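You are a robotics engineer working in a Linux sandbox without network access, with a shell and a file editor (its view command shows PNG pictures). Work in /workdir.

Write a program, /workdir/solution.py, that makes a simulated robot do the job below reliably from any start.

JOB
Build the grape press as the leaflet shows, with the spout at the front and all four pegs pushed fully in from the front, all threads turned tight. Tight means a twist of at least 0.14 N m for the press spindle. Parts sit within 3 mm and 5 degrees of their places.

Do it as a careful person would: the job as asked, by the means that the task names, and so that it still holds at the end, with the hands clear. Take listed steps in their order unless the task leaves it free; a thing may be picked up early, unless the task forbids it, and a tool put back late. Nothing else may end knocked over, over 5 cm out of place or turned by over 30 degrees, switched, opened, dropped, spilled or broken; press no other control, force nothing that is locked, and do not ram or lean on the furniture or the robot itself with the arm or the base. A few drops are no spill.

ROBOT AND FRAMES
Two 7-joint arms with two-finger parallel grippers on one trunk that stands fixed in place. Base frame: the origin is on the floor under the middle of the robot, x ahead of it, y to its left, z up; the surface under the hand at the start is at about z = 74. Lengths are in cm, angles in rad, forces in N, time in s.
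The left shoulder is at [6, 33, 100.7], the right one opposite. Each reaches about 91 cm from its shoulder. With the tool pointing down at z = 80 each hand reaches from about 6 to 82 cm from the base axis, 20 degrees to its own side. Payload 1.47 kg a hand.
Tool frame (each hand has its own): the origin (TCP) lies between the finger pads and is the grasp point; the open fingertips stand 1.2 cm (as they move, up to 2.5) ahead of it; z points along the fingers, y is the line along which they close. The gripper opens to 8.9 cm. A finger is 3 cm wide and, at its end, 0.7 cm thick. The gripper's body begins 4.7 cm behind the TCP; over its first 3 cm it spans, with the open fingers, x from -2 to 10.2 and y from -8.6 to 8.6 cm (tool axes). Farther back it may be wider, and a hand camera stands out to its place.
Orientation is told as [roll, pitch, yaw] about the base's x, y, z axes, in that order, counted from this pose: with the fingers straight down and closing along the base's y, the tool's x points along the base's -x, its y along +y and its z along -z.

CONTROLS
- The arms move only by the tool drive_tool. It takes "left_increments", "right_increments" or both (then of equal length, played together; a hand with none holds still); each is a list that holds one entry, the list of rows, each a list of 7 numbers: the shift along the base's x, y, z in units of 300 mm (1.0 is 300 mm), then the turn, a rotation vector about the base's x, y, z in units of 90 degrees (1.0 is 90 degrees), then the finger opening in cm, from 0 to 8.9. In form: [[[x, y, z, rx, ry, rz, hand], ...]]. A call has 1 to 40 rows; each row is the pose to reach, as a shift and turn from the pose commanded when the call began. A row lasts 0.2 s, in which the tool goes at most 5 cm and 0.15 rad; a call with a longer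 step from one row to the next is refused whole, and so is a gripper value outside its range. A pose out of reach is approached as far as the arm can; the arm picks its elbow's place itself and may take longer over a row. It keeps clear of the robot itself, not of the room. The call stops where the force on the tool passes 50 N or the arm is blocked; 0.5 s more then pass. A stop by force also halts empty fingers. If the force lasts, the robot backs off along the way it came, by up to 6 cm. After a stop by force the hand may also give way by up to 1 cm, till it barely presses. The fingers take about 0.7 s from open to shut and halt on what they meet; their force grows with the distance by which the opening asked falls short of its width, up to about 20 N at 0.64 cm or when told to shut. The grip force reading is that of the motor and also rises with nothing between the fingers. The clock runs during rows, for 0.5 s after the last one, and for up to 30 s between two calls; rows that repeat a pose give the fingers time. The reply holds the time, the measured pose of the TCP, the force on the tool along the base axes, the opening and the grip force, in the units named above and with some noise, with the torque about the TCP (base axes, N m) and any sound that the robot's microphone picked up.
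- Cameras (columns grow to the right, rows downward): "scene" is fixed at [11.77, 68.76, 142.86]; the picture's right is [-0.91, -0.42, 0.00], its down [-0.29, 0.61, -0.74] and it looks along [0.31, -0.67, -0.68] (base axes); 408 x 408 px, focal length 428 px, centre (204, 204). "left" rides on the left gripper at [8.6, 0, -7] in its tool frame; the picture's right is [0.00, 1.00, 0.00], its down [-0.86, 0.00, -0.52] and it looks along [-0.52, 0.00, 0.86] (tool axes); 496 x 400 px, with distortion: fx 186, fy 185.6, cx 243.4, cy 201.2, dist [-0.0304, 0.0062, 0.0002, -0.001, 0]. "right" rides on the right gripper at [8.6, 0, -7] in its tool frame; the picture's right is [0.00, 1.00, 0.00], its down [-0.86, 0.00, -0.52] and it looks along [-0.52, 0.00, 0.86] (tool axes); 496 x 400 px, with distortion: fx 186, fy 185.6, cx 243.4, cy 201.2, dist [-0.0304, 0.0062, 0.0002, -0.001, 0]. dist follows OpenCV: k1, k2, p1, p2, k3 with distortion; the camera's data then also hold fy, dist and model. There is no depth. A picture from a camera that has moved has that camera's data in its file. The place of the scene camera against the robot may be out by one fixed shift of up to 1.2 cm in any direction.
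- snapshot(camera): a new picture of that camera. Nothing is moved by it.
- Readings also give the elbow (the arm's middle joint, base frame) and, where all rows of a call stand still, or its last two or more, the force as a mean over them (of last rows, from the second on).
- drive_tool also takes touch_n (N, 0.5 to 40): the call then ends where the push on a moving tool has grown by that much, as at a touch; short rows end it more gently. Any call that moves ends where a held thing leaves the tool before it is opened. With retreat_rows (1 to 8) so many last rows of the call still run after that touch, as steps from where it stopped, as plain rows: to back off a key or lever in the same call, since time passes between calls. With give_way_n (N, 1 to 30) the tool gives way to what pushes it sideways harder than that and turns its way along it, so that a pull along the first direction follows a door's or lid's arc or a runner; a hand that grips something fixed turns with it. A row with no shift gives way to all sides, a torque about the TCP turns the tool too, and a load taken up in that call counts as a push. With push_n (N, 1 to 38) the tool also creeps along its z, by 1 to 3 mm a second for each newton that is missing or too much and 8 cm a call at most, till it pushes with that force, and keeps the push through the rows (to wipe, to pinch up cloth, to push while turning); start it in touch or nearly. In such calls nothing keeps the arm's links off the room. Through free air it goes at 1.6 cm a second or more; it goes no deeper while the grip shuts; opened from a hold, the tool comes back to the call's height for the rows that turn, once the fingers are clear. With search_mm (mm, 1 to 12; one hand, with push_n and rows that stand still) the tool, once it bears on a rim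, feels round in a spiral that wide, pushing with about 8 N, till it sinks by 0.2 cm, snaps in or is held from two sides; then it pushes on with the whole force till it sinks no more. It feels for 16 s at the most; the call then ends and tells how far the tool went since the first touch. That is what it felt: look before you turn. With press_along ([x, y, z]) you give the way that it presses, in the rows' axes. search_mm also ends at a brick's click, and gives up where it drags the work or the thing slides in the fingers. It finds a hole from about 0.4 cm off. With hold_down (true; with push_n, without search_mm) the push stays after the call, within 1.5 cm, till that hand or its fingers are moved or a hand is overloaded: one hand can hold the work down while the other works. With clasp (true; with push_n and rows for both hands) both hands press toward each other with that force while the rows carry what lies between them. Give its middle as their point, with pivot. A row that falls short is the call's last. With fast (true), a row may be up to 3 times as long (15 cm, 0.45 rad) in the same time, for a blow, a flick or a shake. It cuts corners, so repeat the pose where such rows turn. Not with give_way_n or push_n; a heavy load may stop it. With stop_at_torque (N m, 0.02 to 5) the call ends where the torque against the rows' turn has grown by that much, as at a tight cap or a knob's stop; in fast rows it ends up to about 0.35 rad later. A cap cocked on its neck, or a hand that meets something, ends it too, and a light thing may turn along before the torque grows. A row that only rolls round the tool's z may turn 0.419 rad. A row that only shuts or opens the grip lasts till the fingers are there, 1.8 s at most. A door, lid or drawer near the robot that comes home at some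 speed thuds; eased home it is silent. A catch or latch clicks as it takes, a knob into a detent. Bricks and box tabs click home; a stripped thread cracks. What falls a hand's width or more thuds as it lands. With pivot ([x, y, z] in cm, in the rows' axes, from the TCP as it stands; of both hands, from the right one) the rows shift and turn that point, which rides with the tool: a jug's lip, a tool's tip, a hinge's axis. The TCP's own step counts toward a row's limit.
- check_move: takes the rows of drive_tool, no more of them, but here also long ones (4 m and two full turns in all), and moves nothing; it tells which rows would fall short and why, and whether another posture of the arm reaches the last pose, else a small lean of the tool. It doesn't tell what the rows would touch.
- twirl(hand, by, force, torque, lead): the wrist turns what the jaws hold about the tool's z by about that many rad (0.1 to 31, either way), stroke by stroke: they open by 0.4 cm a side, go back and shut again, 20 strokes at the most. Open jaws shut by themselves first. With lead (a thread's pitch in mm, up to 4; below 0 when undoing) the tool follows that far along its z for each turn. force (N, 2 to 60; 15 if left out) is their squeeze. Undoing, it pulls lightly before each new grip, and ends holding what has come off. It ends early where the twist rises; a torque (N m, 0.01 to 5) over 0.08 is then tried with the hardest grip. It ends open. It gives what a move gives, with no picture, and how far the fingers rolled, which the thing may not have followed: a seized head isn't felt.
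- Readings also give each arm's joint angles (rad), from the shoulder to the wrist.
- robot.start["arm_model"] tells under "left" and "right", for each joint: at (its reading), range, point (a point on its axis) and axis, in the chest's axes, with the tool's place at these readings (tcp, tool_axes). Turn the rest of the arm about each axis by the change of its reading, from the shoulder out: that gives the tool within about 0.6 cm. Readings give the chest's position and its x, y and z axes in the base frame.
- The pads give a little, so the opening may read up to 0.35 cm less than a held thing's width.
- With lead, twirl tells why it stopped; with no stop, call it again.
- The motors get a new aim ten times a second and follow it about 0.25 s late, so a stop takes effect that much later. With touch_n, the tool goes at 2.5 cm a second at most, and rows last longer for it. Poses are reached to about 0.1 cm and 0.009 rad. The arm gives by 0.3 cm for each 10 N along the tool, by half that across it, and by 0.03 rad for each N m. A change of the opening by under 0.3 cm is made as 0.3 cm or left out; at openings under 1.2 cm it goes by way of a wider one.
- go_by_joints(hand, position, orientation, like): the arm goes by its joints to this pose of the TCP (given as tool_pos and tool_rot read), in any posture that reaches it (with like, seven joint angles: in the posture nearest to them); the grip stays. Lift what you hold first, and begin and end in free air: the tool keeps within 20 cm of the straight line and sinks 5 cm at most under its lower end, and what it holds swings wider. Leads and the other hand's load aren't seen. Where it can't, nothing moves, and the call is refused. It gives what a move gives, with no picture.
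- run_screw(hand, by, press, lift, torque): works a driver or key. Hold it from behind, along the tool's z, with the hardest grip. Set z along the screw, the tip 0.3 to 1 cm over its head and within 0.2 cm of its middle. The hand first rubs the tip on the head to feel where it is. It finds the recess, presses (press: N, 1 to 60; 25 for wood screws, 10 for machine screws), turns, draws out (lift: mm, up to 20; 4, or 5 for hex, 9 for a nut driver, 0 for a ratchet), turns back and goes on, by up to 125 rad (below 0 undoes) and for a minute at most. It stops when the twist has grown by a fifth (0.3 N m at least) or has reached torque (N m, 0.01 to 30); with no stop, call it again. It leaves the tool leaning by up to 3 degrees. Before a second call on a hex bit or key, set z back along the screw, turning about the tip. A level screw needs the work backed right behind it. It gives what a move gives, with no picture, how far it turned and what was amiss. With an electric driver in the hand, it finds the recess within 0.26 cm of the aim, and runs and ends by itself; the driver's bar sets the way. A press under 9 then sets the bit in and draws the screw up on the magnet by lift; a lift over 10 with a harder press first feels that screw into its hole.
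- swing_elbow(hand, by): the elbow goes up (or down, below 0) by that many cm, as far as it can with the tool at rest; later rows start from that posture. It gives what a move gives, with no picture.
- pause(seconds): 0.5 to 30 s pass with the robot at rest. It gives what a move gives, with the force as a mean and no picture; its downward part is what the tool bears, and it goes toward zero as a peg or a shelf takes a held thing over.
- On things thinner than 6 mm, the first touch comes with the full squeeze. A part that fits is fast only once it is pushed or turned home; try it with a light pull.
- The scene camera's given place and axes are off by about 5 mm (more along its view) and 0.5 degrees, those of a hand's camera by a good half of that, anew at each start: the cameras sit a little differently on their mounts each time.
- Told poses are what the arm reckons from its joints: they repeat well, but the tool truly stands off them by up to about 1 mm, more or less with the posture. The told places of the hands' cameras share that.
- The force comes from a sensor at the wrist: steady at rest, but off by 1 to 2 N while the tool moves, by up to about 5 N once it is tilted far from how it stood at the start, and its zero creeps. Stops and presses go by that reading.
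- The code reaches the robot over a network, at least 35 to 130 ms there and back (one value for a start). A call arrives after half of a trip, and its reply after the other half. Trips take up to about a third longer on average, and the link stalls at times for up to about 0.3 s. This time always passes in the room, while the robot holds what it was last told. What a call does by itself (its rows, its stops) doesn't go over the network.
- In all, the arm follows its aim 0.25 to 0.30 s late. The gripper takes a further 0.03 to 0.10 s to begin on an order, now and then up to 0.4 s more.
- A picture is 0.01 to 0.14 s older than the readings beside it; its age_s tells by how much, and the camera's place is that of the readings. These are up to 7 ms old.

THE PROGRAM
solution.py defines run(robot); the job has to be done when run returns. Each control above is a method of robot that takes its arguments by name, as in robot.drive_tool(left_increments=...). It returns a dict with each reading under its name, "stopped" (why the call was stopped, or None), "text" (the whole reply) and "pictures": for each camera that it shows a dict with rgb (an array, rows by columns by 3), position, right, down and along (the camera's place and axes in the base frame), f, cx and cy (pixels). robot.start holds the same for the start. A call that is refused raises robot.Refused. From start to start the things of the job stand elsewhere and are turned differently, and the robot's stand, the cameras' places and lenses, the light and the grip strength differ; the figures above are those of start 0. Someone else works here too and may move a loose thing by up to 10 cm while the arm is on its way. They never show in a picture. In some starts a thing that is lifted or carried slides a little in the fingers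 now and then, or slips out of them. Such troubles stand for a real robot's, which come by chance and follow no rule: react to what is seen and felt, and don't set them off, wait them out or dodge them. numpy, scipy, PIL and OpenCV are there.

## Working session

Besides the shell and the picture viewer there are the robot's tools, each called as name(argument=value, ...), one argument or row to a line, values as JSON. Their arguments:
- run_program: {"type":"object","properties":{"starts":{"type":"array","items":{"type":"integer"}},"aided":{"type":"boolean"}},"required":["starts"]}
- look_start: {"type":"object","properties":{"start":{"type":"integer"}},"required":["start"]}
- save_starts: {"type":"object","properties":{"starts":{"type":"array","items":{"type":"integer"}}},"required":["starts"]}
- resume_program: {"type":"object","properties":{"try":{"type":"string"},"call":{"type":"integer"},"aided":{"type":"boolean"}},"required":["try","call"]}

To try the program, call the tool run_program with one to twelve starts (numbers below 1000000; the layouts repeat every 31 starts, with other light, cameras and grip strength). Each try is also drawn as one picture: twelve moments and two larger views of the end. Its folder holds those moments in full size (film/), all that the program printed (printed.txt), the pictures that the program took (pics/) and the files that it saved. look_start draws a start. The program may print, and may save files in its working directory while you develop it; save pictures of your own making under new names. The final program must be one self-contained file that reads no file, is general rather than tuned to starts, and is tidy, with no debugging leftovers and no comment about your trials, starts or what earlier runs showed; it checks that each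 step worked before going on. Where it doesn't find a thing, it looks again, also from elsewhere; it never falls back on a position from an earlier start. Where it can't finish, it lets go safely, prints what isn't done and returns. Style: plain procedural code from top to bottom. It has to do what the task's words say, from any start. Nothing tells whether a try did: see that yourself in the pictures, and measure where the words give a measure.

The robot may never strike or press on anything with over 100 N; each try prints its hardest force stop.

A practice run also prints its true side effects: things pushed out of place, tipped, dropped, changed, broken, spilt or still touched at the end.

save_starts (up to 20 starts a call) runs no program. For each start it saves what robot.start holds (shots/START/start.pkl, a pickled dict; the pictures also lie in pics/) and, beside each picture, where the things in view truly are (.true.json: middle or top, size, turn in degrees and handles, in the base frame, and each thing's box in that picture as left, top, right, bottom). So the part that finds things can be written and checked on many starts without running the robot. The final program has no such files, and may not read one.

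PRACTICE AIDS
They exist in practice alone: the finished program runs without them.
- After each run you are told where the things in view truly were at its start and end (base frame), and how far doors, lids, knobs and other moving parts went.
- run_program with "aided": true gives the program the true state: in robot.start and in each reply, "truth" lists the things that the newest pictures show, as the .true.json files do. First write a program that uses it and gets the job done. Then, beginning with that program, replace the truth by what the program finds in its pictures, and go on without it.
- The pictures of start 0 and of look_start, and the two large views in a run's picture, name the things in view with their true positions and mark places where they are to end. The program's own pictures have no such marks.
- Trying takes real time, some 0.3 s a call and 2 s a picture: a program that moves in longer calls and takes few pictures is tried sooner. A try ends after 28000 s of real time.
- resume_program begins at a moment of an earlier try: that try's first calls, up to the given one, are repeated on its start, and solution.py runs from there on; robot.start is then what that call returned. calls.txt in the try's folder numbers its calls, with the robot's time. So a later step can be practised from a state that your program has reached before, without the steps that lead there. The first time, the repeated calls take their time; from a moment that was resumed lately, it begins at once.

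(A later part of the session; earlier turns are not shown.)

```bash
cd /workdir/dev; cat s4_plan.py
```

```text
# ---------------------------------------------------------------- planning how to take and place a part

GAP, TIGHT_GAP = 1.6, 0.9  # how much wider than a part the fingers open, where there is room and where there is little
STANDOFF = 7.0  # how far back the hand halts to look at a part
LIFTS = [4 * Z] + [apply(turn(Z, yaw), np.array([aside, 0, up]))[0] for aside, up in ((2, 4), (4, 3), (5, 1.2))
                   for yaw in range(0, 360, 30)]
HOVER = 2.5  # how far short of touching a part halts before it is put in
PEG_OUT = 2.2  # how far a peg is left sticking out before it is pushed home
DOWN = turn(Y, 180)


def grips(frame, width, tilts=(0,), depths=(0,), cost=0.0):
    """Ways to grip a part at a frame of its own, along whose z the fingers point and along whose y they close."""
    return [SimpleNamespace(pose=frame @ turn(Y, tilt) @ turn(Z, flip) @ shift((depth - fingertip(width)) * Z),
                            width=width, openings=(width + GAP, width + TIGHT_GAP), cost=cost + max(depths) - depth)
            for tilt, flip, depth in product(tilts, (0, 180), depths)]


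def unhindered(kind, candidates):
    """The grips in which only the pads touch the part."""
    surface = skin(SHAPES[kind], 0.5)
    return [grip for grip in candidates if distance_to(HAND_BODY, apply(inv(grip.pose), surface)).min() > 0.7
            and distance_to(SHAPES[kind], apply(grip.pose, hand_points(grip.width + 0.6)[0])).min() > 0.2]


WALL = DOWN @ turn(Z, 90)
HUB_GRIPS = grips(shift(7.6 * Z) @ WALL, 3.2)
GRIPS = {
    "pan": [grip for angle in (0, 68.5, -68.5, 112, -112) for grip in grips(
        turn(Z, angle) @ shift((6.17, 0, 0.75)) @ turn(Y, 8.5) @ WALL, 0.5, cost=abs(angle) / 200)],
    "basket": grips(shift((4.7, 0, 5.5)) @ WALL, 1.07) + grips(shift((4.7, 0, 5.5)) @ WALL, 1.07, (-20, 20), cost=1.5),
    "plate": grips(shift(1.6 * Z) @ DOWN, 3.15) + grips(shift(2.0 * Z) @ DOWN, 3.15, (20,), cost=1.5),
    "block": grips(shift(0.5 * Z) @ DOWN, 4.2) + grips(shift(0.9 * Z) @ DOWN, 4.2, (20,), cost=1.5),
    "post": unhindered("post", [grip for z in (0, 2.2, 4.4) for spin, width in ((0, 3.6), (90, 3.2)) for grip in grips(
        shift(z * Z) @ turn(Z, spin), width, range(15, 181, 15), (1.0, 0.6, 0.2), z / 15)]),
    "peg": [grip for z in (-1.3, -1.7, -2.1) for grip in grips(shift(z * Z), 1.8, (45, 60, 75, 90), (0.7, 0.4), -1.3 - z)],
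    "beam": unhindered("beam", [grip for y in (0, 2.5, 5) for grip in grips(
        shift((0, y, 1.8)) @ WALL, 4.8, (-30, -15, 0, 15, 30), (1.0, 0.2), y / 4)]),
    "spindle": HUB_GRIPS + unhindered("spindle", [
        grip for z in (4.7, 5.4) for spin in (0, 8, -8, 16, -16, 30, -30, 90) for grip in grips(
            shift(z * Z) @ turn(Z, spin), 2.05, (75, 90, 105, 120, 135), (0.8, 0.55, 0.35), 1.0)]),
}
TENON_GRIPS = unhindered("post", [grip for spin, width in ((0, 2.55), (90, 1.5)) for grip in grips(
    shift(8.3 * Z) @ turn(Z, spin), width, range(45, 136, 15), (1.0, 0.6), 1.0)])
PUSHES = [SimpleNamespace(pose=shift(-2 * Z) @ turn(Y, tilt) @ shift((1.5, 0, -fingertip(0))) @ turn(Z, flip),
                          openings=(0, 0), cost=abs(tilt - 40) / 40) for tilt in (25, 40, 55, 70) for flip in (0, 180)]
TWINS = {**ALIKE, **{kind: [turn(Z, angle) for angle in range(0, 360, 15)] for kind in ROUND}}


def goal_at(pose, depth=0.0, way=-Z):
    """A place for a part: on the table, or so deep in a seat that it enters along this way."""
    return SimpleNamespace(pose=pose, depth=depth, way=way, snug=depth > 0)


def sits_at(thing, goal, slack):
    """Whether the part is in this seat, within the slack; a peg may be more or less far in."""
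    along = (middle(thing) - middle(new_thing(thing.kind, goal.pose))) @ goal.way
    along = np.clip(along, -1.2, PEG_OUT) * (thing.kind == "peg")
    return near(thing.kind, thing.pose, shift(along * goal.way) @ goal.pose, slack, 7 if thing.kind in ("peg", "spindle") else 3.5)


def hand_room(chains, openings, things):
    """The room to spare round the open hand on its way along each chain of three tool poses."""
    spare = np.full(len(chains), 1.0)
    for opening in set(openings):
        points, pads = hand_points(opening)
        for share, end in ((0, 0), *product((0.35, 1), (0, 2))):
            clear = (spare > 0) & (openings == opening)
            poses = (1 - share) * chains[clear, 1] + share * chains[clear, end]
            spare[clear] = np.minimum(spare[clear], room(apply(poses, points), pads, things) + share * 0.2)
    return spare


def workable(options, hands, things):
    """For each option and hand that can follow its chain of tool poses clear of the things, a costed copy."""
    options = [option for option in options if option.chain[1][2, 2] < 0.1]
    if not options:
        return []
    state.idle = state.parked
    chains = np.array([option.chain for option in options])
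    wide, narrow = np.transpose([option.grip.openings for option in options])
    nearby = [t for t in things if norm(chains[:, 1, :3, 3] - middle(t), axis=1).min() < SIZE[t.kind] + 28]
    spare = hand_room(chains, wide, nearby)
    tight = spare <= 0
    openings = np.where(tight, narrow, wide)
    spare[tight] = hand_room(chains[tight], openings[tight], nearby).clip(None, 0.1)
    found = []
    for hand in hands:
        wrists = chains[:, 1, :3, 3] - 25 * chains[:, 1, :3, 2]
        chosen = np.flatnonzero((spare > 0) & (norm(wrists - state.arms[hand].points[1], axis=1) < 73))
        if len(chosen):
            for k, joints, cost in zip(chosen, *postures(hand, chains[chosen], things)):
                cost += 1.5 * (1 - spare[k]) ** 2 + (1 + chains[k, 1, 2, 2]) ** 2 + 0.7 * tight[k]
                cost += 2 * sum(np.abs((pose - chains[k, 1]) * (6, 6, 6, 1)).max() < 1 for pose in state.shunned)
                if np.isfinite(cost):
                    found.append(SimpleNamespace(**vars(options[k]), hand=hand, joints=joints, opening=openings[k], cost=cost))
    return found


def leans_on(other, thing):
    return not other.fitted and not near(other.kind, other.pose, at_rest(other), 0.6, 6) \
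        and distance_to(thing.shape, apply(inv(thing.pose) @ other.pose, skin(other.shape, 0.5))).min() < 0.4


def ways_to_take(thing, things, candidates=None):
    """The ways in which a hand can come to the part, grip it and lift it."""
    if any(other.kind in ("post", "spindle") and middle(other)[2] > middle(thing)[2] and leans_on(other, thing)
           for other in things):
        return []
    lift = next((lift for lift in LIFTS if not in_the_way(
        thing, [shift(share * lift) @ thing.pose for share in (0.4, 0.7, 1.0, 1.3)], things)), None)
    choices = [(candidates or GRIPS[thing.kind], (0,))]
    if thing.kind == "post":  # the fingers roll a post square as they shut; its tenons are the last resort
        choices += [(GRIPS["post"], (-12, 12)), (TENON_GRIPS, (0,))]
    for chosen, rolls in choices:
        options = []
        for grip, twin, roll in product(chosen, TWINS[thing.kind], rolls):
            pose = thing.pose @ twin @ turn(Z, roll) @ grip.pose
            if lift is not None and abs(pose[2, 1]) < 0.7:
                options.append(SimpleNamespace(grip=grip, twin=twin @ turn(Z, roll),
                                               chain=[pose @ shift(-STANDOFF * Z), pose, shift(lift) @ pose]))
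        takes = workable(options, HANDS, things)
        if takes:
            break
    return takes


def ways_to_place(kind, takes, goals, things):
    """The ways in which the hands, with the grips of these takes, can put the part in and draw back."""
    options = []
    for grip, twin, goal in product({id(take.grip): take.grip for take in takes}.values(), TWINS[kind], goals):
        pose = goal.pose @ twin @ grip.pose
        options.append(SimpleNamespace(grip=grip, twin=twin, goal=goal, chain=[
            shift(-(goal.depth + HOVER) * goal.way) @ pose, pose, pose @ shift(-STANDOFF * Z)]))
    return workable(options, {take.hand for take in takes}, things)


def ways_to_push(peg, home, back):
    """The ways in which shut fingers can push the peg home, from that far back and with room beyond; the best first."""
    options = []
    for push, twin in product(PUSHES, TWINS["peg"]):
        pose = home @ twin @ push.pose
        start, beyond = (shift(along * home[:3, 2]) @ pose for along in (-back, 0.6))
        options.append(SimpleNamespace(grip=push, home=pose, chain=[start, beyond, start @ shift(-4 * Z)]))
    return sorted(workable(options, HANDS, obstacles(peg)), key=effort)


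def viewpoints(hand, thing, former):
    """Postures in which the hand's camera sees much of the thing, from another side than the former place; the best first."""
    points = apply(thing.pose, np.random.default_rng(0).permutation(skin(thing.shape, 0.5))[:50])
    target = middle(thing)
    tools = np.array([pointing_down(target, yaw, tilt) @ turn(Z, roll) @ shift(-(back + SIZE[thing.kind] / 2) * Z)
                      for yaw, tilt, roll, back in product(range(0, 360, 30), (15, 40), range(0, 360, 90), (12, 20))])
    tools = tools[room(apply(tools, hand_points(0)[0]), hand_points(0)[1], obstacles()) > 1.9]
    joints, costs = postures(hand, tools[:, None], obstacles()) if len(tools) else (np.zeros((0, 1, 7)), [])
    screens = [t for t in obstacles(thing) if norm(middle(t) - target) < SIZE[t.kind] + 8]
    found = []
    for pose, posture, cost in zip(tools, joints[:, 0], costs):
        if cost < 2:
            eye = apply(pose, CAMERA)[0]
            share = 1 - np.any([np.zeros(len(points))] + [hidden(screen, eye, points) for screen in screens], axis=0).mean()
            aside = norm(np.cross(eye - target, former - target)) / norm(eye - target) / norm(former - target)
            detour = cost + 0.5 * np.abs(posture - measured_joints(hand)).sum()
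            found.append((share * (0.2 + aside) / norm(eye - target) / (4 + detour), posture))
    return [posture for _, posture in sorted(found, key=lambda item: -item[0])]


def effort(way):
    """The cost of a way, with that of getting there from the arm's present posture."""
    return way.cost + way.grip.cost + 0.15 * np.abs(way.joints[0] - measured_joints(way.hand)).sum()


def in_the_way(thing, poses, things):
    """Whether the part, in these poses, would run deeper into one of the things than it seems to be now."""
    surface = skin(thing.shape, 0.8)
    points = np.array([apply(pose, surface) for pose in [thing.pose, *poses]])
    gaps = [distance_to(t.shape, apply(inv(t.pose), points)).min(axis=1) for t in things]
    return any(gap[1:].min() < min(0, gap[0] - 0.05) for gap in gaps)


def plan_transfer(thing, goals, things):
    """The best way to take the part and the way to put it in at one of the goals; None if there is none."""
    goals = [goal for goal in goals if not in_the_way(
        thing, [shift(-back * goal.way) @ goal.pose for back in np.linspace(0, goal.depth + HOVER, 5)],
        [t for t in things if not t.fitted])]
    takes = ways_to_take(thing, things) if goals else []
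    pairs = [(take.cost + place.cost + take.grip.cost + 0.1 * np.abs(take.joints[2] - place.joints[0]).sum(), take, place)
             for place in ways_to_place(thing.kind, takes, goals, things) for take in takes
             if take.hand == place.hand and take.grip is place.grip]
    for _ in range(16):
        if not pairs:
            break
        cost, take, place = min(pairs, key=lambda pair: pair[0])
        load = SimpleNamespace(thing=thing, pose=inv(take.grip.pose))
        if not route(take.hand, state.rest[take.hand], take.joints[0], take.opening, None, things + [thing]):
            pairs = [pair for pair in pairs if pair[1] is not take]
        elif not route(take.hand, take.joints[2], place.joints[0], take.grip.width, load, things):
            pairs = [pair for pair in pairs if pair[1] is not take or pair[2] is not place]
        else:
            return SimpleNamespace(thing=thing, take=take, place=place, goals=goals, cost=cost)
    return None


def free_spots(thing):
    """Spots on the table with room round them for the part, the best first."""
    spots = np.array([(x, y, TABLE + 2) for x in range(30, 72, 3) for y in range(-60, 61, 3)])
    spare = np.min([distance_to(t.shape, apply(inv(t.pose), spots)) for t in obstacles(thing)] + [over_table(spots) + 2], axis=0)
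    spare -= SIZE[thing.kind]
    ahead = apply(inv(fitted("base")[0].pose), spots)
    usable = (spare > 1) & ((ahead[:, 0] > 0) | (np.abs(ahead[:, 1]) > POST_Y + SIZE[thing.kind] + 5))
    worth = spare.clip(None, 7) - 0.08 * norm(spots - middle(thing), axis=1) - 0.1 * np.abs(spots[:, 0] - 50)
    chosen = []
    for spot in spots[usable][np.argsort(-worth[usable])]:
        if all(norm(spot - other) > 10 for other in chosen):
            chosen.append(spot)
    return chosen


def resting_places(thing):
    """For each of a few free spots, the poses in which the part can be put down there."""
    rest = at_rest(thing)
    rest = shift((*-apply(rest, CENTRE[thing.kind])[0, :2], 0)) @ rest
    yaws = (0,) if thing.kind in ("basket", "plate", "block") else range(0, 360, 45)
    return [[shift((*spot[:2], 0)) @ turn(Z, yaw) @ rest for yaw in yaws] for spot in free_spots(thing)[:4]]


def plan_aside(thing, goals=()):
    """A plan to put the part down on a free spot; with goals, such that it can be taken on to one of them."""
    things = obstacles(thing)
    if not ways_to_take(thing, things):
        return None
    for poses in resting_places(thing):
        poses = [pose for pose in poses if not goals or plan_transfer(new_thing(thing.kind, pose), goals, things)]
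        plan = plan_transfer(thing, [goal_at(pose) for pose in poses], things)
        if plan:
            return plan
    return None


def plan_step(parts, goals):
    """A plan to put one of the parts in or, failing that, one that makes way for it or gives a better hold on it."""
    plans = [plan for plan in (plan_transfer(part, goals, obstacles(part)) for part in parts) if plan]
    if plans:
        return min(plans, key=lambda plan: plan.cost)
    for part in parts:
        sites = np.array([middle(part)] + [goal.pose[:3, 3] for goal in goals])
        for other in obstacles(part):
            if other.kind in PARTS and not other.fitted and distance_to(other.shape, apply(inv(other.pose), sites)).min() < 16:
                plan = plan_transfer(part, goals, obstacles(part, other)) and plan_aside(other)
                if plan:
                    return plan
    return next(filter(None, (plan_aside(part, goals) for part in parts)), None)


def fitted(kind):
    return [thing for thing in state.things if thing.kind == kind and thing.fitted]


def loose(kind):
    return [thing for thing in state.things if thing.kind == kind and not thing.fitted]


def places(kind):
    """The places on the press, as far as it is built, where the next part of this kind may go."""
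    base = fitted("base")[0].pose

    def centred(host, height, share):
        """The place at this height, moved from the base's axis toward that of the host by a share."""
        axes = [thing.pose[:3, 3] + thing.pose[:3, 2] * (TABLE + height - thing.pose[2, 3]) / thing.pose[2, 2]
                for thing in fitted(host)]
        return shift((*share * (np.mean(axes, axis=0) - base[:3, 3])[:2], height)) @ base

    if kind == "post":
        goals = [goal_at(base @ shift((0, s * POST_Y, 12.2)), 3.5) for s in BOTH]
    elif kind == "peg":
        level = fitted("beam")[0].pose @ shift(1.8 * Z) if fitted("beam") else base @ shift(4.2 * Z)
        level = level @ turn(Z, 180 * (level[0, 0] < 0))
        goals = [goal_at(level @ shift((-2.4 - PEG_OUT, s * POST_Y, 0)) @ LYING, 3.2, level[:3, 0]) for s in BOTH]
    else:
        host, height, share, depth = {"pan": ("base", 6.0, 0, 1.5), "basket": ("pan", 6.4, 0.3, 2.0),
                                      "plate": ("basket", 11.6, 0.5, 2.6), "block": ("plate", 15.0, 0.9, 1.2),
                                      "beam": ("post", 18.4, 0.7, 3.5), "spindle": ("beam", 20.3, 1, 2.0)}[kind]
        goals = [goal_at(centred(host, height, share), depth)]
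    if kind == "spindle":
        goals = [goal_at(goals[0].pose @ turn(Z, yaw), goals[0].depth) for yaw in range(0, 180, 30)]
    return [goal for goal in goals if not any(near(kind, goal.pose, t.pose, 4, 181) for t in fitted(kind))]


def boxed_in(steps):
    """The parts that will be hard to get at when their turn comes, because of the press as it will then stand."""
    things, found = state.things, []
    state.things = [SimpleNamespace(**vars(thing), real=thing) for thing in things]
    for kind in steps:
        parts = loose(kind)
        if not parts:
            break
        if kind in ("post", "beam", "spindle"):
            fixed = [t for t in obstacles() if t.fitted or t.kind not in PARTS]
            found += [part.real for part in parts if not any(take.cost < 2.5 for take in ways_to_take(part, fixed))]
        parts[0].pose, parts[0].fitted = places(kind)[0].pose, True
    state.things = things
    return found
```

```bash
cd /workdir/dev; cat s5_do.py debug.py offl.py t2.py par.sh lg.sh
```

```text
# ---------------------------------------------------------------- checking by eye

SURVEY = ((50, 60, 90, 30), (28, 44, 270, 15), (50, 45, 270, 15), (62, 30, 270, 30), (50, 30, 300, 30),
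          (38, 30, 180, 30), (38, 15, 180, 30), (50, 15, 180, 30), (62, 15, 60, 30), (28, 12, 90, 15))
NEAR_REACHES, FAR_REACHES = (5, 4, 3, 2.5), (14, 10, 8, 6, 4, 3, 2.5, 2.5)


def survey():
    """Looks over the whole table with both hand cameras, each time from other places, and takes stock."""
    views, varied = [], np.sin(2.2 * state.surveys)
    for hand in HANDS:
        make_way_for(hand)
        set_fingers(hand, 0)
        for x, y, yaw, tilt in SURVEY:
            pose = pointing_down((x + 3 * varied, SIDE[hand] * (y - 4 * varied), 106), SIDE[hand] * yaw + 25 * varied, tilt)
            if go_to(hand, pose) or go_to(hand, shift(8 * Z) @ pose):
                views.append(snapshot(hand))
    take_stock(views)
    for base in loose("base"):
        base.pose, base.fitted = base.pose @ turn(Z, 180 * (base.pose[0, 0] < 0)), True
    state.surveys, state.stale = state.surveys + 1, False


def forget(thing):
    """Gives up on the thing's place, so that it will be looked for anew."""
    state.things = [t for t in state.things if t is not thing]
    state.lost, state.stale = [t for t in state.lost[-3:] if t is not thing] + [thing], True


def refit(thing, views, narrow, wide):
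    """Fits the thing to the pictures, by the wide belief only where that does clearly better; gives its likeness."""
    starts, results = [(thing.pose, narrow, NEAR_REACHES, 1.25), (thing.pose, wide, FAR_REACHES, 1)], []
    starts += [(thing.pose @ turn(Z, yaw), wide, NEAR_REACHES, 1.1) for yaw in (-20, 20) if thing.kind == "pan"]
    for thing.pose, belief, reaches, bonus in starts:
        fit([thing], views, [belief], reaches)
        results.append((likeness(thing, views), bonus, thing.pose))
    merit, _, thing.pose = max(results, key=lambda result: result[0] * result[1])
    return merit


def vanished(thing, view):
    """Whether the picture shows bare table where the thing is thought to be."""
    points = apply(thing.pose, skin(grown(thing.shape, -0.2), 0.6) * 1.0)
    points = points[(pixel_index(view, points) > 0) & (norm(points - view.place, axis=1) < 50)]
    for other in obstacles(thing):
        points = points[~hidden(other, camera(view)[1], points)]
    return len(points) > 25 and colours(view)["table"][pixel_index(view, points)].mean() > 0.6


def look(hand):
    """A new picture, in which it is also checked that nothing has been moved away."""
    view = snapshot(hand)
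    for thing in state.things:
        if not thing.fitted and not any(load and load.thing is thing for load in state.load.values()) and vanished(thing, view):
            forget(thing)
    return view


def check_on(hand, thing):
    """Looks from two sides at a part that the hand has just left, to see where it has come to rest."""
    views = [look(hand)]
    set_fingers(hand, 0)
    if any(travel(hand, posture) for posture in viewpoints(hand, thing, views[0].place)[:4]):
        views.append(look(hand))
    thing.merit = refit(thing, views, thing.belief + leeway(0.2, 1.5), thing.belief)
    if thing.merit < PLAUSIBLE:
        forget(thing)


# ---------------------------------------------------------------- taking and placing

PECKS = ((0, 0), (0.25, 0), (-0.25, 0), (0, 0.25), (0, -0.25), (0.5, 0), (-0.5, 0))


def holding(hand):
    width = state.load[hand].width
    return abs(state.reply[hand + "_grip_width"] - width) < min(0.45, width / 2)


def come_to(way, opening):
    """Brings a hand, opened so far, to the first pose of a way."""
    if not make_way_for(way.hand):
        return False
    set_fingers(way.hand, opening)
    return travel(way.hand, way.joints[0], way.chain[0])


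def draw_back(hand, opening):
    set_fingers(hand, opening)
    state.load[hand] = None
    move(hand, tool(hand) @ shift(-STANDOFF * Z), 1.5)


def pick_up(thing, take):
    """Looks at the part from close by, grips it and lifts it; tells whether the hand holds it."""
    hand = take.hand
    if not come_to(take, take.opening):
        state.shunned.append(take.chain[1])
        return False
    confirmed = any(lost.kind == thing.kind and near(thing.kind, lost.pose, thing.pose, 0.8, 5) for lost in state.lost)
    least = PLAUSIBLE if confirmed else max(PLAUSIBLE, 0.6 * thing.merit)
    if refit(thing, [look(hand)], thing.belief + leeway(0.25, 1.5), thing.belief) < least:
        forget(thing)
    pose = thing.pose @ take.twin @ take.grip.pose
    if state.stale or np.abs((pose - take.chain[1]) * (8, 8, 8, 1)).max() > 0.6:
        return False
    if move(hand, pose @ shift(-4.5 * Z)) and move(hand, pose, 0.5, touch_n=6):
        set_fingers(hand, 0)
        state.load[hand] = SimpleNamespace(thing=thing, pose=inv(take.grip.pose), width=take.grip.width)
        if holding(hand):
            move(hand, take.chain[2] @ inv(take.chain[1]) @ pose, 1.0)
            return True
    draw_back(hand, take.opening)
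    state.shunned.append(pose)
    state.stale = True
    return False


def feel_in(hand, goal, pose):
    """Moves the tool gently to the pose and a little beyond; gives how far short of it the part met something."""
    beyond = 0 if state.load[hand].thing.kind == "peg" and goal.snug else 0.7
    for force in (4, 12):
        free = move(hand, shift(beyond * goal.way) @ pose, 0.2, touch_n=force)
        short = (pose[:3, 3] - tool(hand)[:3, 3]) @ goal.way
        if short < 0.3 or goal.snug and short > goal.depth - 0.7 or not holding(hand):
            break
    return -np.inf if free and beyond else short


def insert(hand, goal, pose):
    """Puts the part in its seat; where it meets a rim, it tries next to it. Tells whether it may be let go of."""
    across = np.cross(goal.way, tool(hand)[:3, 1])
    across /= norm(across)
    for a, b in PECKS:
        end = shift(a * across + b * np.cross(goal.way, across)) @ pose
        before = shift(-(goal.depth + 0.6) * goal.way) @ end
        move(hand, before, 0.7, touch_n=5)
        short = feel_in(hand, goal, end)
        if not holding(hand) or not goal.snug or -1 < short < max(0.35, goal.depth - 2):
            return True
        move(hand, before, 1.0)
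        if short < -1:
            break
    return False


def deliver(hand, goals):
    """Carries the part in the hand to one of the goals and puts it in; gives the way by which that was done."""
    load = state.load[hand]
    grip = SimpleNamespace(pose=inv(load.pose), openings=(load.width + GAP, load.width + TIGHT_GAP), cost=0)
    ways = ways_to_place(load.thing.kind, [SimpleNamespace(hand=hand, grip=grip)], goals, obstacles(load.thing))
    way = next((way for way in sorted(ways, key=effort)[:6] if holding(hand) and travel(hand, way.joints[0], way.chain[0])), None)
    if way is None or not holding(hand):
        return None
    if insert(hand, way.goal, way.chain[1]):
        return way
    move(hand, way.chain[0], 1.0)
    state.shunned.append(way.chain[1])
    return None


def put_back(take):
    """Puts the part in the hand down where it was taken or, failing that, right below."""
    hand = take.hand
    pose = take.chain[1] if travel(hand, take.joints[2], take.chain[2]) else shift((TABLE - tool(hand)[2, 3]) * Z) @ tool(hand)
    if holding(hand):
        feel_in(hand, goal_at(pose), pose)
    state.shunned.append(pose)


def transfer(plan):
    """Carries out a plan, and notes where the part is afterwards. A peg in its hole is later checked by feel."""
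    thing, hand = plan.thing, plan.take.hand
    if not pick_up(thing, plan.take):
        return
    way = deliver(hand, plan.goals)
    if way is None and holding(hand):
        put_back(plan.take)
    if way is None and not holding(hand):
        state.load[hand] = None
        forget(thing)
        return
    if way:
        thing.pose, thing.belief = way.goal.pose, ANYHOW if way.goal.snug else ON_TABLE
    draw_back(hand, (way or plan.take).opening)
    if not (way and way.goal.snug and thing.kind == "peg"):
        check_on(hand, thing)


# ---------------------------------------------------------------- pegs and spindle

FRAME_GIVE = 0.7  # how far the top of the frame rocks back in its joints under a firm push
TIGHT = 0.22  # N m, well over what is asked
SPINDLE_DOWN = 17.5  # the height of the spindle's tip over the table when it bears on the block


def come_to_push(peg, home):
    """Brings shut fingers in front of the peg; gives the way in which they are to push it."""
    return next((push for push in ways_to_push(peg, home, PEG_OUT + 2)[:6] if come_to(push, 0)), None)


def push_to(push, way, beyond, force):
    """Pushes toward so far beyond the peg's home, with that force at most; gives how far beyond it the fingers came."""
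    pushing = -np.dot(state.reply[push.hand + "_wrist_force"], way)
    move(push.hand, shift(beyond * way) @ push.home, 0.15, touch_n=float(np.clip(force - pushing, 3, 40)))
    return (tool(push.hand)[:3, 3] - push.home[:3, 3]) @ way


def push_home(peg, goal):
    """Pushes a peg that sticks in its hole fully in; tells whether it is felt to stand fast there."""
    home, give = goal.pose @ shift(PEG_OUT * Z), FRAME_GIVE if fitted("beam") else 0.1
    for _ in range(3):
        push = come_to_push(peg, home)
        if push is None:
            break
        move(push.hand, shift(-(PEG_OUT + 0.8) * goal.way) @ push.home, 0.5, touch_n=6)
        depths = []
        for force in (30, 36, 38, 38):
            depths.append(push_to(push, goal.way, give + 1.6, force) - give)
            if len(depths) > 1 and depths[-1] - depths[-2] < 0.08:
                break
        move(push.hand, push.chain[0], 1.0)
        peg.pose = shift(min(max(depths), 0) * goal.way) @ home
        if -0.28 < max(depths) < 0.5:
            for beam in fitted("beam"):
                check_on(push.hand, beam)
            return True
        state.shunned.append(push.chain[1])
    return False


def reseat(peg):
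    """Eases a peg that may have crept out back home, without rocking the frame; tells whether it is there."""
    push, way = come_to_push(peg, peg.pose), peg.pose[:3, 2]
    if push is None:
        return False
    move(push.hand, shift(-1.2 * way) @ push.home, 0.5, touch_n=6)
    aim = depth = 0.2
    for _ in range(4):
        aim += 0.2 - depth
        depth = push_to(push, way, min(aim, 1.5), 30)
        if depth > 0.1:
            break
    move(push.hand, push.chain[0], 1.0)
    return depth > -0.15


def twist(hand):
    return state.reply[hand + "_torque"][2]


def clockwise(hand, angle, step):
    """Rows that turn the tool clockwise, seen from above."""
    count = int(np.clip(np.ceil(abs(angle) / step), 1, 40))
    return [[0, 0, 0, 0, 0, -angle * k / count / (np.pi / 2), state.opening[hand]] for k in range(1, count + 1)]


def wrist_play(hand):
    """How far the wrist, pointing down, can still roll against and with the clock."""
    arm, joints = state.arms[hand], measured_joints(hand)
    play = np.array([joints[6] - arm.low[6], arm.high[6] - joints[6]]) - 0.2
    return play if forward(hand, joints[None])[1][0, 6, 2] < 0 else play[::-1]


def stroke(hand, idle):
    """Turns the gripped spindle by half a turn, and slowly on where it meets resistance; tells whether it took the full twist."""
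    if not drive(hand, clockwise(hand, min(np.pi, wrist_play(hand)[1]), 0.2), push_n=4, stop_at_torque=0.08):
        return False
    for _ in range(3):
        borne, play = twist(hand) - idle, wrist_play(hand)[1]
        if borne >= TIGHT or play < 0.1:
            break
        stopped = drive(hand, clockwise(hand, min(0.8, play), 0.02), stop_at_torque=max(0.03, TIGHT - borne))
        if stopped:
            return "torque" in stopped
    return twist(hand) - idle >= TIGHT


def tighten():
    """Screws the spindle down by its hub; tells whether it ended down and tight."""
    spindle, nut = fitted("spindle")[0], fitted("beam")[0].pose[:2, 3]
    takes = sorted(ways_to_take(spindle, obstacles(spindle), HUB_GRIPS), key=effort)
    hand = next((take.hand for take in takes if come_to(take, take.opening)), None)
    for _ in range(16 if hand else 0):
        refit(spindle, [look(hand)], leeway((0.1, 0.1, 0.15), (1, 1, 3)), leeway((0.2, 0.2, 0.6), (2, 2, 20)))
        above = shift((*nut, spindle.pose[2, 3] + STANDOFF)) @ turn(Z, np.degrees(np.arctan2(*spindle.pose[1::-1, 0])))
        above = above @ HUB_GRIPS[0].pose
        back = wrist_play(hand)[0]
        drive(hand, clockwise(hand, (back + turn_between(above, tool(hand))[2]) % np.pi - back, 0.4))
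        above = min((above, above @ turn(Z, 180)), key=lambda pose: norm(turn_between(pose, tool(hand))))
        tight = False
        if move(hand, shift(-3.5 * Z) @ above) and move(hand, shift(-STANDOFF * Z) @ above, 0.5, touch_n=6):
            idle = twist(hand)
            set_fingers(hand, 0)
            start = tool(hand)
            if abs(state.reply[hand + "_grip_width"] - HUB_GRIPS[0].width) < 0.45:
                tight = stroke(hand, idle)
                spindle.pose = tool(hand) @ inv(start) @ spindle.pose
        draw_back(hand, HUB_GRIPS[0].openings[0])
        if tight and spindle.pose[2, 3] < TABLE + SPINDLE_DOWN + 0.4:
            return True
    return False


# ---------------------------------------------------------------- the job

def begin(robot):
    """Reads the robot's state and takes both arms to the sides."""
    state.robot, state.reply = robot, robot.start
    state.arms = {hand: read_arm(hand) for hand in HANDS}
    state.opening = {hand: 0.0 for hand in HANDS}
    state.load = {hand: None for hand in HANDS}
    state.cameras = {hand: camera_on(hand, robot.start["pictures"][hand]) for hand in HANDS}
    state.mounts = {hand: np.zeros(6) for hand in HANDS}
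    state.things, state.lost, state.clutter, state.shunned = [], [], [UNSEEN], []
    state.table, state.surveys, state.stale = None, 0, True
    for hand in HANDS:
        pose = tool(hand)
        move(hand, shift((0, SIDE[hand] * max(0, 34 - SIDE[hand] * pose[1, 3]), 108 - pose[2, 3])) @ pose)
    for hand in HANDS:
        park(hand)
    state.parked, state.rest = arms_now(), {hand: measured_joints(hand) for hand in HANDS}


def steps_left():
    steps = list(STEPS)
    for thing in state.things:
        if thing.fitted and thing.kind in PARTS:
            steps.remove(thing.kind)
    return steps


def add_part(steps):
    """Does the first of these steps; tells whether the part is in its place."""
    kind = steps[0]
    for attempt in range(14):
        goals = places(kind) if fitted("base") else []
        slack = 0.28 if kind in STACKED and attempt < 5 else 0.45
        part, goal = next((pair for pair in product(loose(kind), goals) if sits_at(*pair, slack)), (None, None))
        if part:
            part.fitted = kind != "peg" or push_home(part, goal)
            if part.fitted:
                return True
            forget(part)
        elif state.stale or not loose(kind) or not goals:
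< truncated lines 347-377 >
...  print("Not done: an upper peg isn't fully in.")
        else:
            print(f"The press is built, and its spindle took a twist of {TIGHT} N m.")
    for hand in HANDS:
        park(hand)


# ---- DEBUG
import time as _time, pickle as _pickle, functools as _ft
np.set_printoptions(precision=2, suppress=True, linewidth=170)
_N={'must pan':'pan','grape basket':'basket','pressing plate':'plate','thrust block':'block','press beam':'beam','press post':'post','walnut peg':'peg','press spindle':'spindle'}
_D=SimpleNamespace(truth=None,n=0,calls=0,log=open('log.txt','w'),last=None,t0=_time.time())
def _log(*a):
    print('%4.0f c%d'%(state.reply['t'],_D.calls),*a,file=_D.log,flush=True)
def _err(th):
    ts=[t for t in _D.truth or [] if _N.get(t['name'])==th.kind]
    if not ts: return ''
    t=min(ts,key=lambda t:norm(middle(th)-t['centre']));return 'err%s t%s'%(middle(th)-t['centre'],t.get('tilt'))
class _R:
    def __init__(s,r): s.r=r;s.start=r.start;s.Refused=r.Refused
    def __getattr__(s,n):
        def f(**k):
            _D.calls+=1
            if _D.calls>1500 or _time.time()-_D.t0>4500: raise RuntimeError('budget')
            try: o=getattr(s.r,n)(**k)
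            except s.r.Refused as e: _log('REFUSED',n,str(e)[:200]);raise
            if n=='snapshot': _D.truth=(o.get('truth') or [])+((_D.truth or []) if getattr(_D,'sn',0)==_D.calls-1 else []);_D.sn=_D.calls;_D.last=o['pictures']
            else:
                x=[l for l in o['text'].split('\n') if any(w in l.lower() for w in('sound','short','heard','thud','click','felt','left the','sank','crack'))]
                if o['stopped'] and 'as was asked' not in o['stopped'] or x: _log('   ~',n,{a:b for a,b in k.items() if 'incr' not in a and a not in('position','orientation','like')},str(o['stopped'])[:90],[l[:170] for l in x],'F',[o[h+'_wrist_force'] for h in HANDS if h in str(list(k)[0])+str(k.get('hand'))])
            return o
        return f
def _wrap(name,before=None,after=None):
    f=globals()[name]
    def g(*a,**k):
        c=before(*a) if before else None;t=_time.time();r=f(*a,**k)
        if after: after(r,c,_time.time()-t,*a)
        return r
    globals()[name]=g
def _td(p): return 'tilt%.0f dir%.0f cam%s'%(np.degrees(np.arccos(np.clip(-p[2,2],-1,1))),np.degrees(np.arctan2(p[1,2],p[0,2])),p[:3,0].round(1))
def _dump(tag,**k):
    _D.n+=1;_pickle.dump(dict(tag=tag,things=[(t.kind,t.pose,t.fitted,t.belief) for t in state.things],clutter=[(t.kind,t.pose) for t in state.clutter],mounts=state.mounts,cameras=state.cameras,tints=state.tints,table=state.table,truth=_D.truth,reply={a:b for a,b in state.reply.items() if a!='pictures'},**k),open('d%03d_%s.pkl'%(_D.n,tag),'wb'))
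def _snap(r,c,dt,hand): r.raw=(hand,_D.last[hand],{a:b for a,b in state.reply.items() if a!='pictures'},_D.truth)
_wrap('snapshot',after=_snap)
def _refit(r,c,dt,th,views,a,b):
    _dump('fit_'+th.kind,views=[v.raw for v in views],start=c,end=th.pose,kind=th.kind,beliefs=(a,b))
    cc=CENTRE[th.kind]
    _log('   fit#%d'%_D.n,th.kind,'m%.2f'%r,'moved',(apply(th.pose,cc)-apply(c,cc))[0],np.degrees(turn_between(c,th.pose)).round(1),_err(th))
_wrap('refit',lambda th,*a:th.pose,_refit)
def _stock(r,c,dt,views):
    _dump('stock',views=[v.raw for v in views]);_log('STOCK#%d'%_D.n,len(views),'%.0fs'%dt,'missing',missing(),' '.join('%s%s%.2f'%(t.kind,middle(t).round(0)[:2],t.merit) for t in state.things if not t.fitted))
_wrap('take_stock',after=_stock)
_wrap('plan_step',after=lambda r,c,dt,parts,g:_log('PLAN',parts[0].kind,'%.0fs'%dt,r and (r.thing.kind,middle(r.thing).round(0),r.take.hand,round(r.cost,1),_td(r.take.chain[1]),_td(r.place.chain[1]),'' if r.place.goal.snug else 'ASIDE')) or (r is None and _dump('noplan')))
_wrap('boxed_in',after=lambda r,c,dt,s:r and _log('BOXED',[t.kind for t in r]))
_wrap('pick_up',after=lambda r,c,dt,th,tk:_log('  pick',th.kind,r,'w',state.reply[tk.hand+'_grip_width']))
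_wrap('insert',after=lambda r,c,dt,h,g,p:_log('  insert',r,'off',tool(h)[:3,3]-p[:3,3],'F',state.reply[h+'_wrist_force'],'w',state.reply[h+'_grip_width']))
_wrap('sits_at',after=lambda r,c,dt,th,g,s:norm(middle(th)-g.pose[:3,3])<6 and _log('  sits',r,np.round(offset(th.kind,th.pose,g.pose),2)))
_wrap('push_home',after=lambda r,c,dt,p,h:_log('  home',r,_D.push));_D.push=[]
_wrap('push_to',after=lambda r,c,dt,p,*a:_D.push.append((round(float(r),2),state.reply[p.hand+'_wrist_force'][0])))
_wrap('reseat',after=lambda r,c,dt,p:(_log('  reseat',r,_D.push),_D.push.clear()))
_wrap('stroke',after=lambda r,c,dt,h,i:_log('  stroke',r,'idle',i,state.reply[h+'_torque'],'z',tool(h)[2,3].round(2),'J7',measured_joints(h)[6]))
_wrap('ways_to_push',before=lambda *a:_D.push.append('|'))
_wrap('push_home',after=lambda *a:_D.push.clear())
_wrap('forget',after=lambda r,c,dt,th:_log('  FORGET',th.kind,middle(th).round(0)))
_wrap('put_back',before=lambda t:_log('  PUT BACK'))
_wrap('feel_in',after=lambda r,c,dt,h,g,p:_log('   feel %.2f'%r,state.reply[h+'_wrist_force']))
_wrap('hop',after=lambda r,c,dt,h,q,*a:np.abs((measured_joints(h)-q)@np.array([[1,0,1,0,0,0,0],[0,1,0,0,0,0,0],[0,0,0,1,0,0,0],[0,0,0,0,0,1,0],[0,0,0,0,1,0,1]]).T).max()>.25 and _log('  HOP OFF',q,measured_joints(h)))
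_wrap('travel',after=lambda r,c,dt,*a:r or _log('  TRAVEL FAILED',a[0],a[1]))
def _inhand(tag,hand):
    ld=state.load[hand]
    if not ld: return
    v=snapshot(hand);th=ld.thing;old=th.pose;th.pose=tool(hand)@ld.pose;ts=[t for t in v.raw[3] or [] if _N.get(t['name'])==th.kind]
    _dump(tag+'_'+th.kind,views=[v.raw],end=th.pose,kind=th.kind)
    if ts:
        t=min(ts,key=lambda t:norm(middle(th)-t['centre']))
        _log('   INHAND#%d'%_D.n,tag,(t['centre']-middle(th))@tool(hand)[:3,:3],'tilt %s/%.0f'%(t.get('tilt'),np.degrees(np.arccos(th.pose[2,2].clip(-1,1)))))
    th.pose=old
_wrap('insert',before=lambda h,g,p:_inhand('hover',h))
_wrap('deliver',before=lambda h,g:_inhand('lift',h))
def _held(r,c,dt,h):
    if state.load[h] and not hasattr(state.load[h],'seen'): state.load[h].seen=1;_inhand('grip',h)
_wrap('holding',after=_held)
_run=run
def run(robot):
    t=_time.time()
    try: _run(_R(robot))
    finally: _log('END real %.0f'%(_time.time()-t))
import pickle,sys,time
for f in('s0_parts','s1_arm','s2_see','s3_find','s4_plan','s5_do'): exec(compile(open(f'/workdir/dev/{f}.py').read(),f,'exec'))
def cams(n):
    st=pickle.load(open(f'/workdir/shots/{n%31}/start.pkl','rb'));state.reply=st;state.cameras={h:camera_on(h,st['pictures'][h]) for h in HANDS}
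def load(n,skip=()):
    cams(n)
    sh=pickle.load(open(f'/workdir/data/s{n}.pkl','rb'))
    state.mounts={h:np.zeros(6) for h in HANDS};state.things=[];state.lost=[];state.clutter=[];views=[];truth={}
    for k,(h,p,r,t) in enumerate(sh):
        for x in t or []: truth[(x['name'],tuple(x['centre']))]=x
        if k%10 in skip: continue
        state.reply=r;v=read_view(h,p);v.rgb=p['rgb'][:len(v.free)];views.append(v)
    state.tints={h:table_tint([v for v in views if v.hand==h]) for h in HANDS}
    return views,list(truth.values())
NAMES={'must pan':'pan','grape basket':'basket','pressing plate':'plate','thrust block':'block','press beam':'beam','press post':'post','walnut peg':'peg','press spindle':'spindle','peg holder':'peg holder','post holder':'post holder','press leaflet':'leaflet'}
PAINT=dict(table=(128,128,128),maple=(120,255,255),oak=(0,140,255),walnut=(20,50,110),red=(0,0,255),paper=(255,255,255),steel=(255,200,120),floor=(180,130,200),clay=(255,0,255),green=(0,200,0),dark=(90,0,0))
def paint(v):
    return (sum(colours(v)[n].astype(np.float32)[:,None]*np.float32(c) for n,c in PAINT.items()).reshape(*v.free.shape,3)*(0.4+0.6*v.free[...,None])).astype(np.uint8)
def overlay(v,things,s=2):
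    im=cv2.resize(v.rgb[:,:,::-1],None,fx=s,fy=s,interpolation=cv2.INTER_CUBIC).copy()
    im[cv2.resize((~v.free).astype(np.uint8),None,fx=s,fy=s,interpolation=0)>0]//=np.uint8([1,2,2])
    for t in things:
        p,n=visible_edges(v,t)
        for q in project(v,apply(t.pose,p))[0]: cv2.circle(im,(int(((q[0]+.5)*s-.5)*16),int(((q[1]+.5)*s-.5)*16)),14,(255,255,0),-1,cv2.LINE_AA,4)
    return im
def mont(ims,cols,out='/workdir/tmp/a.png'):
    ims=list(ims)
    while len(ims)%cols: ims.append(np.zeros_like(ims[0]))
    cv2.imwrite(out,np.vstack([np.hstack(ims[i:i+cols]) for i in range(0,len(ims),cols)]))
def truth_of(kind,tr): return [t for t in tr if NAMES.get(t['name'])==kind]
def err(thing,tr):
    ts=truth_of(thing.kind,tr)
    if not ts: return np.zeros(3)*np.nan,None
    t=min(ts,key=lambda t:norm(middle(thing)-t['centre']))
    return middle(thing)-t['centre'],t
def yaw_of(p): return np.degrees(np.arctan2(p[1,0],p[0,0]))
np.set_printoptions(precision=2,suppress=True,linewidth=160)
LAYOUTS=(0,1,4,6,7,9,12,16,18,21,25,30)
def load_fit(n):
    V,tr=load(n);ths,state.mounts,state.table=pickle.load(open(f'/workdir/data/fit{n}.pkl','rb'))
    state.things=[new_thing(k,p) for k,p in ths];return V,tr
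def crop(v,th,size=300,half=None,things=None):
    c,l=project(v,middle(th)[None]);r=(half or SIZE[th.kind]*1.05)*v.focal[0]/l[0,2];s=size/2/r
    M=np.float32([[s,0,size/2-s*c[0,0]],[0,s,size/2-s*c[0,1]]])
    im=cv2.warpAffine(v.rgb[:,:,::-1],M,(size,size),flags=cv2.INTER_CUBIC)
    m=cv2.warpAffine((~v.free).astype(np.uint8),M,(size,size),flags=0);im[m>0]//=np.uint8([1,2,2])
    for t in [th] if things is None else things:
        p,n=visible_edges(v,t)
        if not len(p): continue
        q=project(v,apply(t.pose,p))[0];o,st=find_edges(v,q,n,3)
        for a,g in zip(q@M[:,:2].T+M[:,2],st*np.exp(-(o/1.2)**2)): cv2.circle(im,(int(a[0]*16),int(a[1]*16)),18,(255,255,0) if g>.5 else (255,0,255),-1,cv2.LINE_AA,4)
    return im
def load_stock(n):
    V,tr=load(n);ths,state.mounts,state.table,state.clutter=pickle.load(open(f'/workdir/data/stock{n}.pkl','rb'))
    state.things=[new_thing(k,p) for k,p,a in ths]
    for t,(k,p,a) in zip(state.things,ths): t.belief=ANYHOW if a else ON_TABLE;t.merit=.6
    return V,tr
def fake_robot():
    st=pickle.load(open('/workdir/shots/0/start.pkl','rb'));state.robot=SimpleNamespace(start=st);state.reply=st
    state.arms={h:read_arm(h) for h in HANDS};state.idle={h:np.full((1,3),999.) for h in HANDS};state.load={h:None for h in HANDS};state.shunned=[];state.lost=[]
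    state.parked={h:postures(h,pointing_down((24,SIDE[h]*80,112),180+SIDE[h]*69)[None,None],[])[0][0,0] for h in HANDS}
    state.rest=state.pq=state.parked;state.idle=state.parked={h:skeleton(h,state.parked[h][None])[1][0] for h in HANDS}
def load_world(n):
    ths,state.mounts,state.table,state.clutter=pickle.load(open(f'/workdir/data/stock{n}.pkl','rb'))
    state.things=[new_thing(k,p) for k,p,a in ths];b=state.things[0];b.fitted=True;b.pose=b.pose@turn(Z,180*(b.pose[0,0]<0));fake_robot()
def tdesc(p): return 'tilt%3.0f dir%4.0f cam%s'%(np.degrees(np.arccos(np.clip(-p[2,2],-1,1))),np.degrees(np.arctan2(p[1,2],p[0,2])),p[:3,0].round(1))
ORDER=("pan","basket","plate","block","post","post","peg","peg","beam","peg","peg","spindle")
def advance(k):
    for kind in ORDER[:k]:
        th=[x for x in state.things if x.kind==kind and not x.fitted][0];th.pose=places(kind)[0].pose@(shift(2.2*Z) if kind=='peg' else SAME);th.fitted=True
def limiter(pose,width,things):
    pts,pads=hand_points(width+GAP);P=apply(pose,pts)
    c=[((P[:,2]-TABLE-pads).min(),'table'),(room(P+0,pads,[]),'clutter/table')]+[((distance_to(t.shape,apply(inv(t.pose),P))-pads).min(),t.kind) for t in things]
    return min(c,key=lambda x:x[0])
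def why(options,things,hands=HANDS,top=4):
    options=[o for o in options if o.chain[1][2,2]<.1]
    L=[min([limiter(p,o.grip.width,things) for p in o.chain[:]],key=lambda x:x[0]) for o in options]
    ok=[o for o,l in zip(options,L) if l[0]>0]
    print('    options',len(options),'clear',len(ok),'best',[(round(float(l[0]),2),l[1],tdesc(o.chain[1])) for l,o in sorted(zip(L,options),key=lambda x:-x[0][0])[:top]])
    if ok: print('    ik',{h:int(np.isfinite(postures(h,np.array([o.chain for o in ok]),things)[1]).sum()) for h in hands})
def diagnose(thing,goals,things=None):
    global workable
    things=obstacles(thing) if things is None else things;w=workable
    def spy(o,h,t):
        why(o[::max(1,len(o)//1500)],t,h);r=w(o,h,t);print('    workable',len(r));return r
    workable=spy
    print('  plan',bool(plan_transfer(thing,goals,things)));workable=w
import glob
def load_dump(run,n):
    f=glob.glob(f'/workdir/runs/{run}/d{n:03d}_*.pkl')[0];d=pickle.load(open(f,'rb'));cams(int(run.split('start')[1]));fake_robot();state.cameras=d.get('cameras',state.cameras)
    state.things=[]
    for k,p,ft,b in d['things']:
        t=new_thing(k,p);t.fitted=ft;t.belief=b;t.merit=.6;state.things.append(t)
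    state.clutter=[new_thing(k,p) for k,p in d['clutter']];state.mounts=d['mounts'];state.tints=d['tints'];state.table=d['table']
    V=[]
    for h,p,r,t in d.get('views',[]):
        state.reply=r;v=read_view(h,p);v.rgb=p['rgb'][:len(v.free)];v.truth=t;V.append(v)
        if 'cameras' not in d and d['tag']!='stock': v.place=np.array(p['position']);v.axes=Rotation.from_matrix([p['right'],p['down'],p['along']]).as_matrix()
    state.reply=d['reply'];state.opening={h:state.reply[h+'_grip_width'] for h in HANDS}
    th=None
    if 'end' in d: th=min(state.things,key=lambda t:np.abs(t.pose-d['end']).sum())
    return d,V,th
exec(open('/workdir/dev/offl.py').read())
for n in map(int,sys.argv[1:]):
    V,tr=load(n);t=time.time();state.table=None;take_stock(V)
    o=f'L{n} {time.time()-t:.0f}s missing {missing()} |'
    E=[err(th,tr)[0] for th in state.things if th.kind not in('base','leaflet')];c=np.nanmedian(E,axis=0)*(1,1,0)
    for th in state.things:
        e,tt=err(th,tr);e=norm(e-c+(th.kind=='leaflet')*2.2*X)
        if th.kind=='post holder' and abs(yaw_of(th.pose))>5: o+=' FLIP'
        if e>(.6 if th.kind=='leaflet' else .25) or th.merit<.45 or th.belief is ANYHOW: o+=' %s%s %.2f/%.1f'%(th.kind,'*' if th.belief is ANYHOW else '',th.merit,e)
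    import resource;o+=' bias %s mem %d'%(c[:2],resource.getrusage(0).ru_maxrss/1024)
    print(o,[(c.kind,c.pose[:2,3].round(1)) for c in state.clutter],[(t['name'],t['centre'][:2]) for t in tr if t['name'] not in NAMES],flush=True)
    pickle.dump(([(t.kind,t.pose,t.belief is ANYHOW) for t in state.things],state.mounts,state.table,state.clutter),open(f'/workdir/data/stock{n}.pkl','wb'))
#!/bin/bash
# par.sh script args... : splits args over two processes
export OMP_NUM_THREADS=1 OPENBLAS_NUM_THREADS=1
s=$1; shift; a=("$@"); h=$(( (${#a[@]}+1)/2 ))
python3 $s "${a[@]:0:$h}" > /workdir/tmp/o1.txt 2>&1 &
python3 $s "${a[@]:$h}" > /workdir/tmp/o2.txt 2>&1; wait; cat /workdir/tmp/o1.txt /workdir/tmp/o2.txt
#!/bin/bash
# lg.sh run [from-pattern] : compact log
sed -e 's/np.float64//g; s/array//g; s/stopped in row \([0-9]*\) ([a-z]* hand): the force on the tool changed by as much as was asked; the */touch@\1/; s/drive_tool //; s/  */ /g' /workdir/runs/$1/log.txt | sed -n "/${2:-.}/,\$p" | cut -c1-${3:-200}
```

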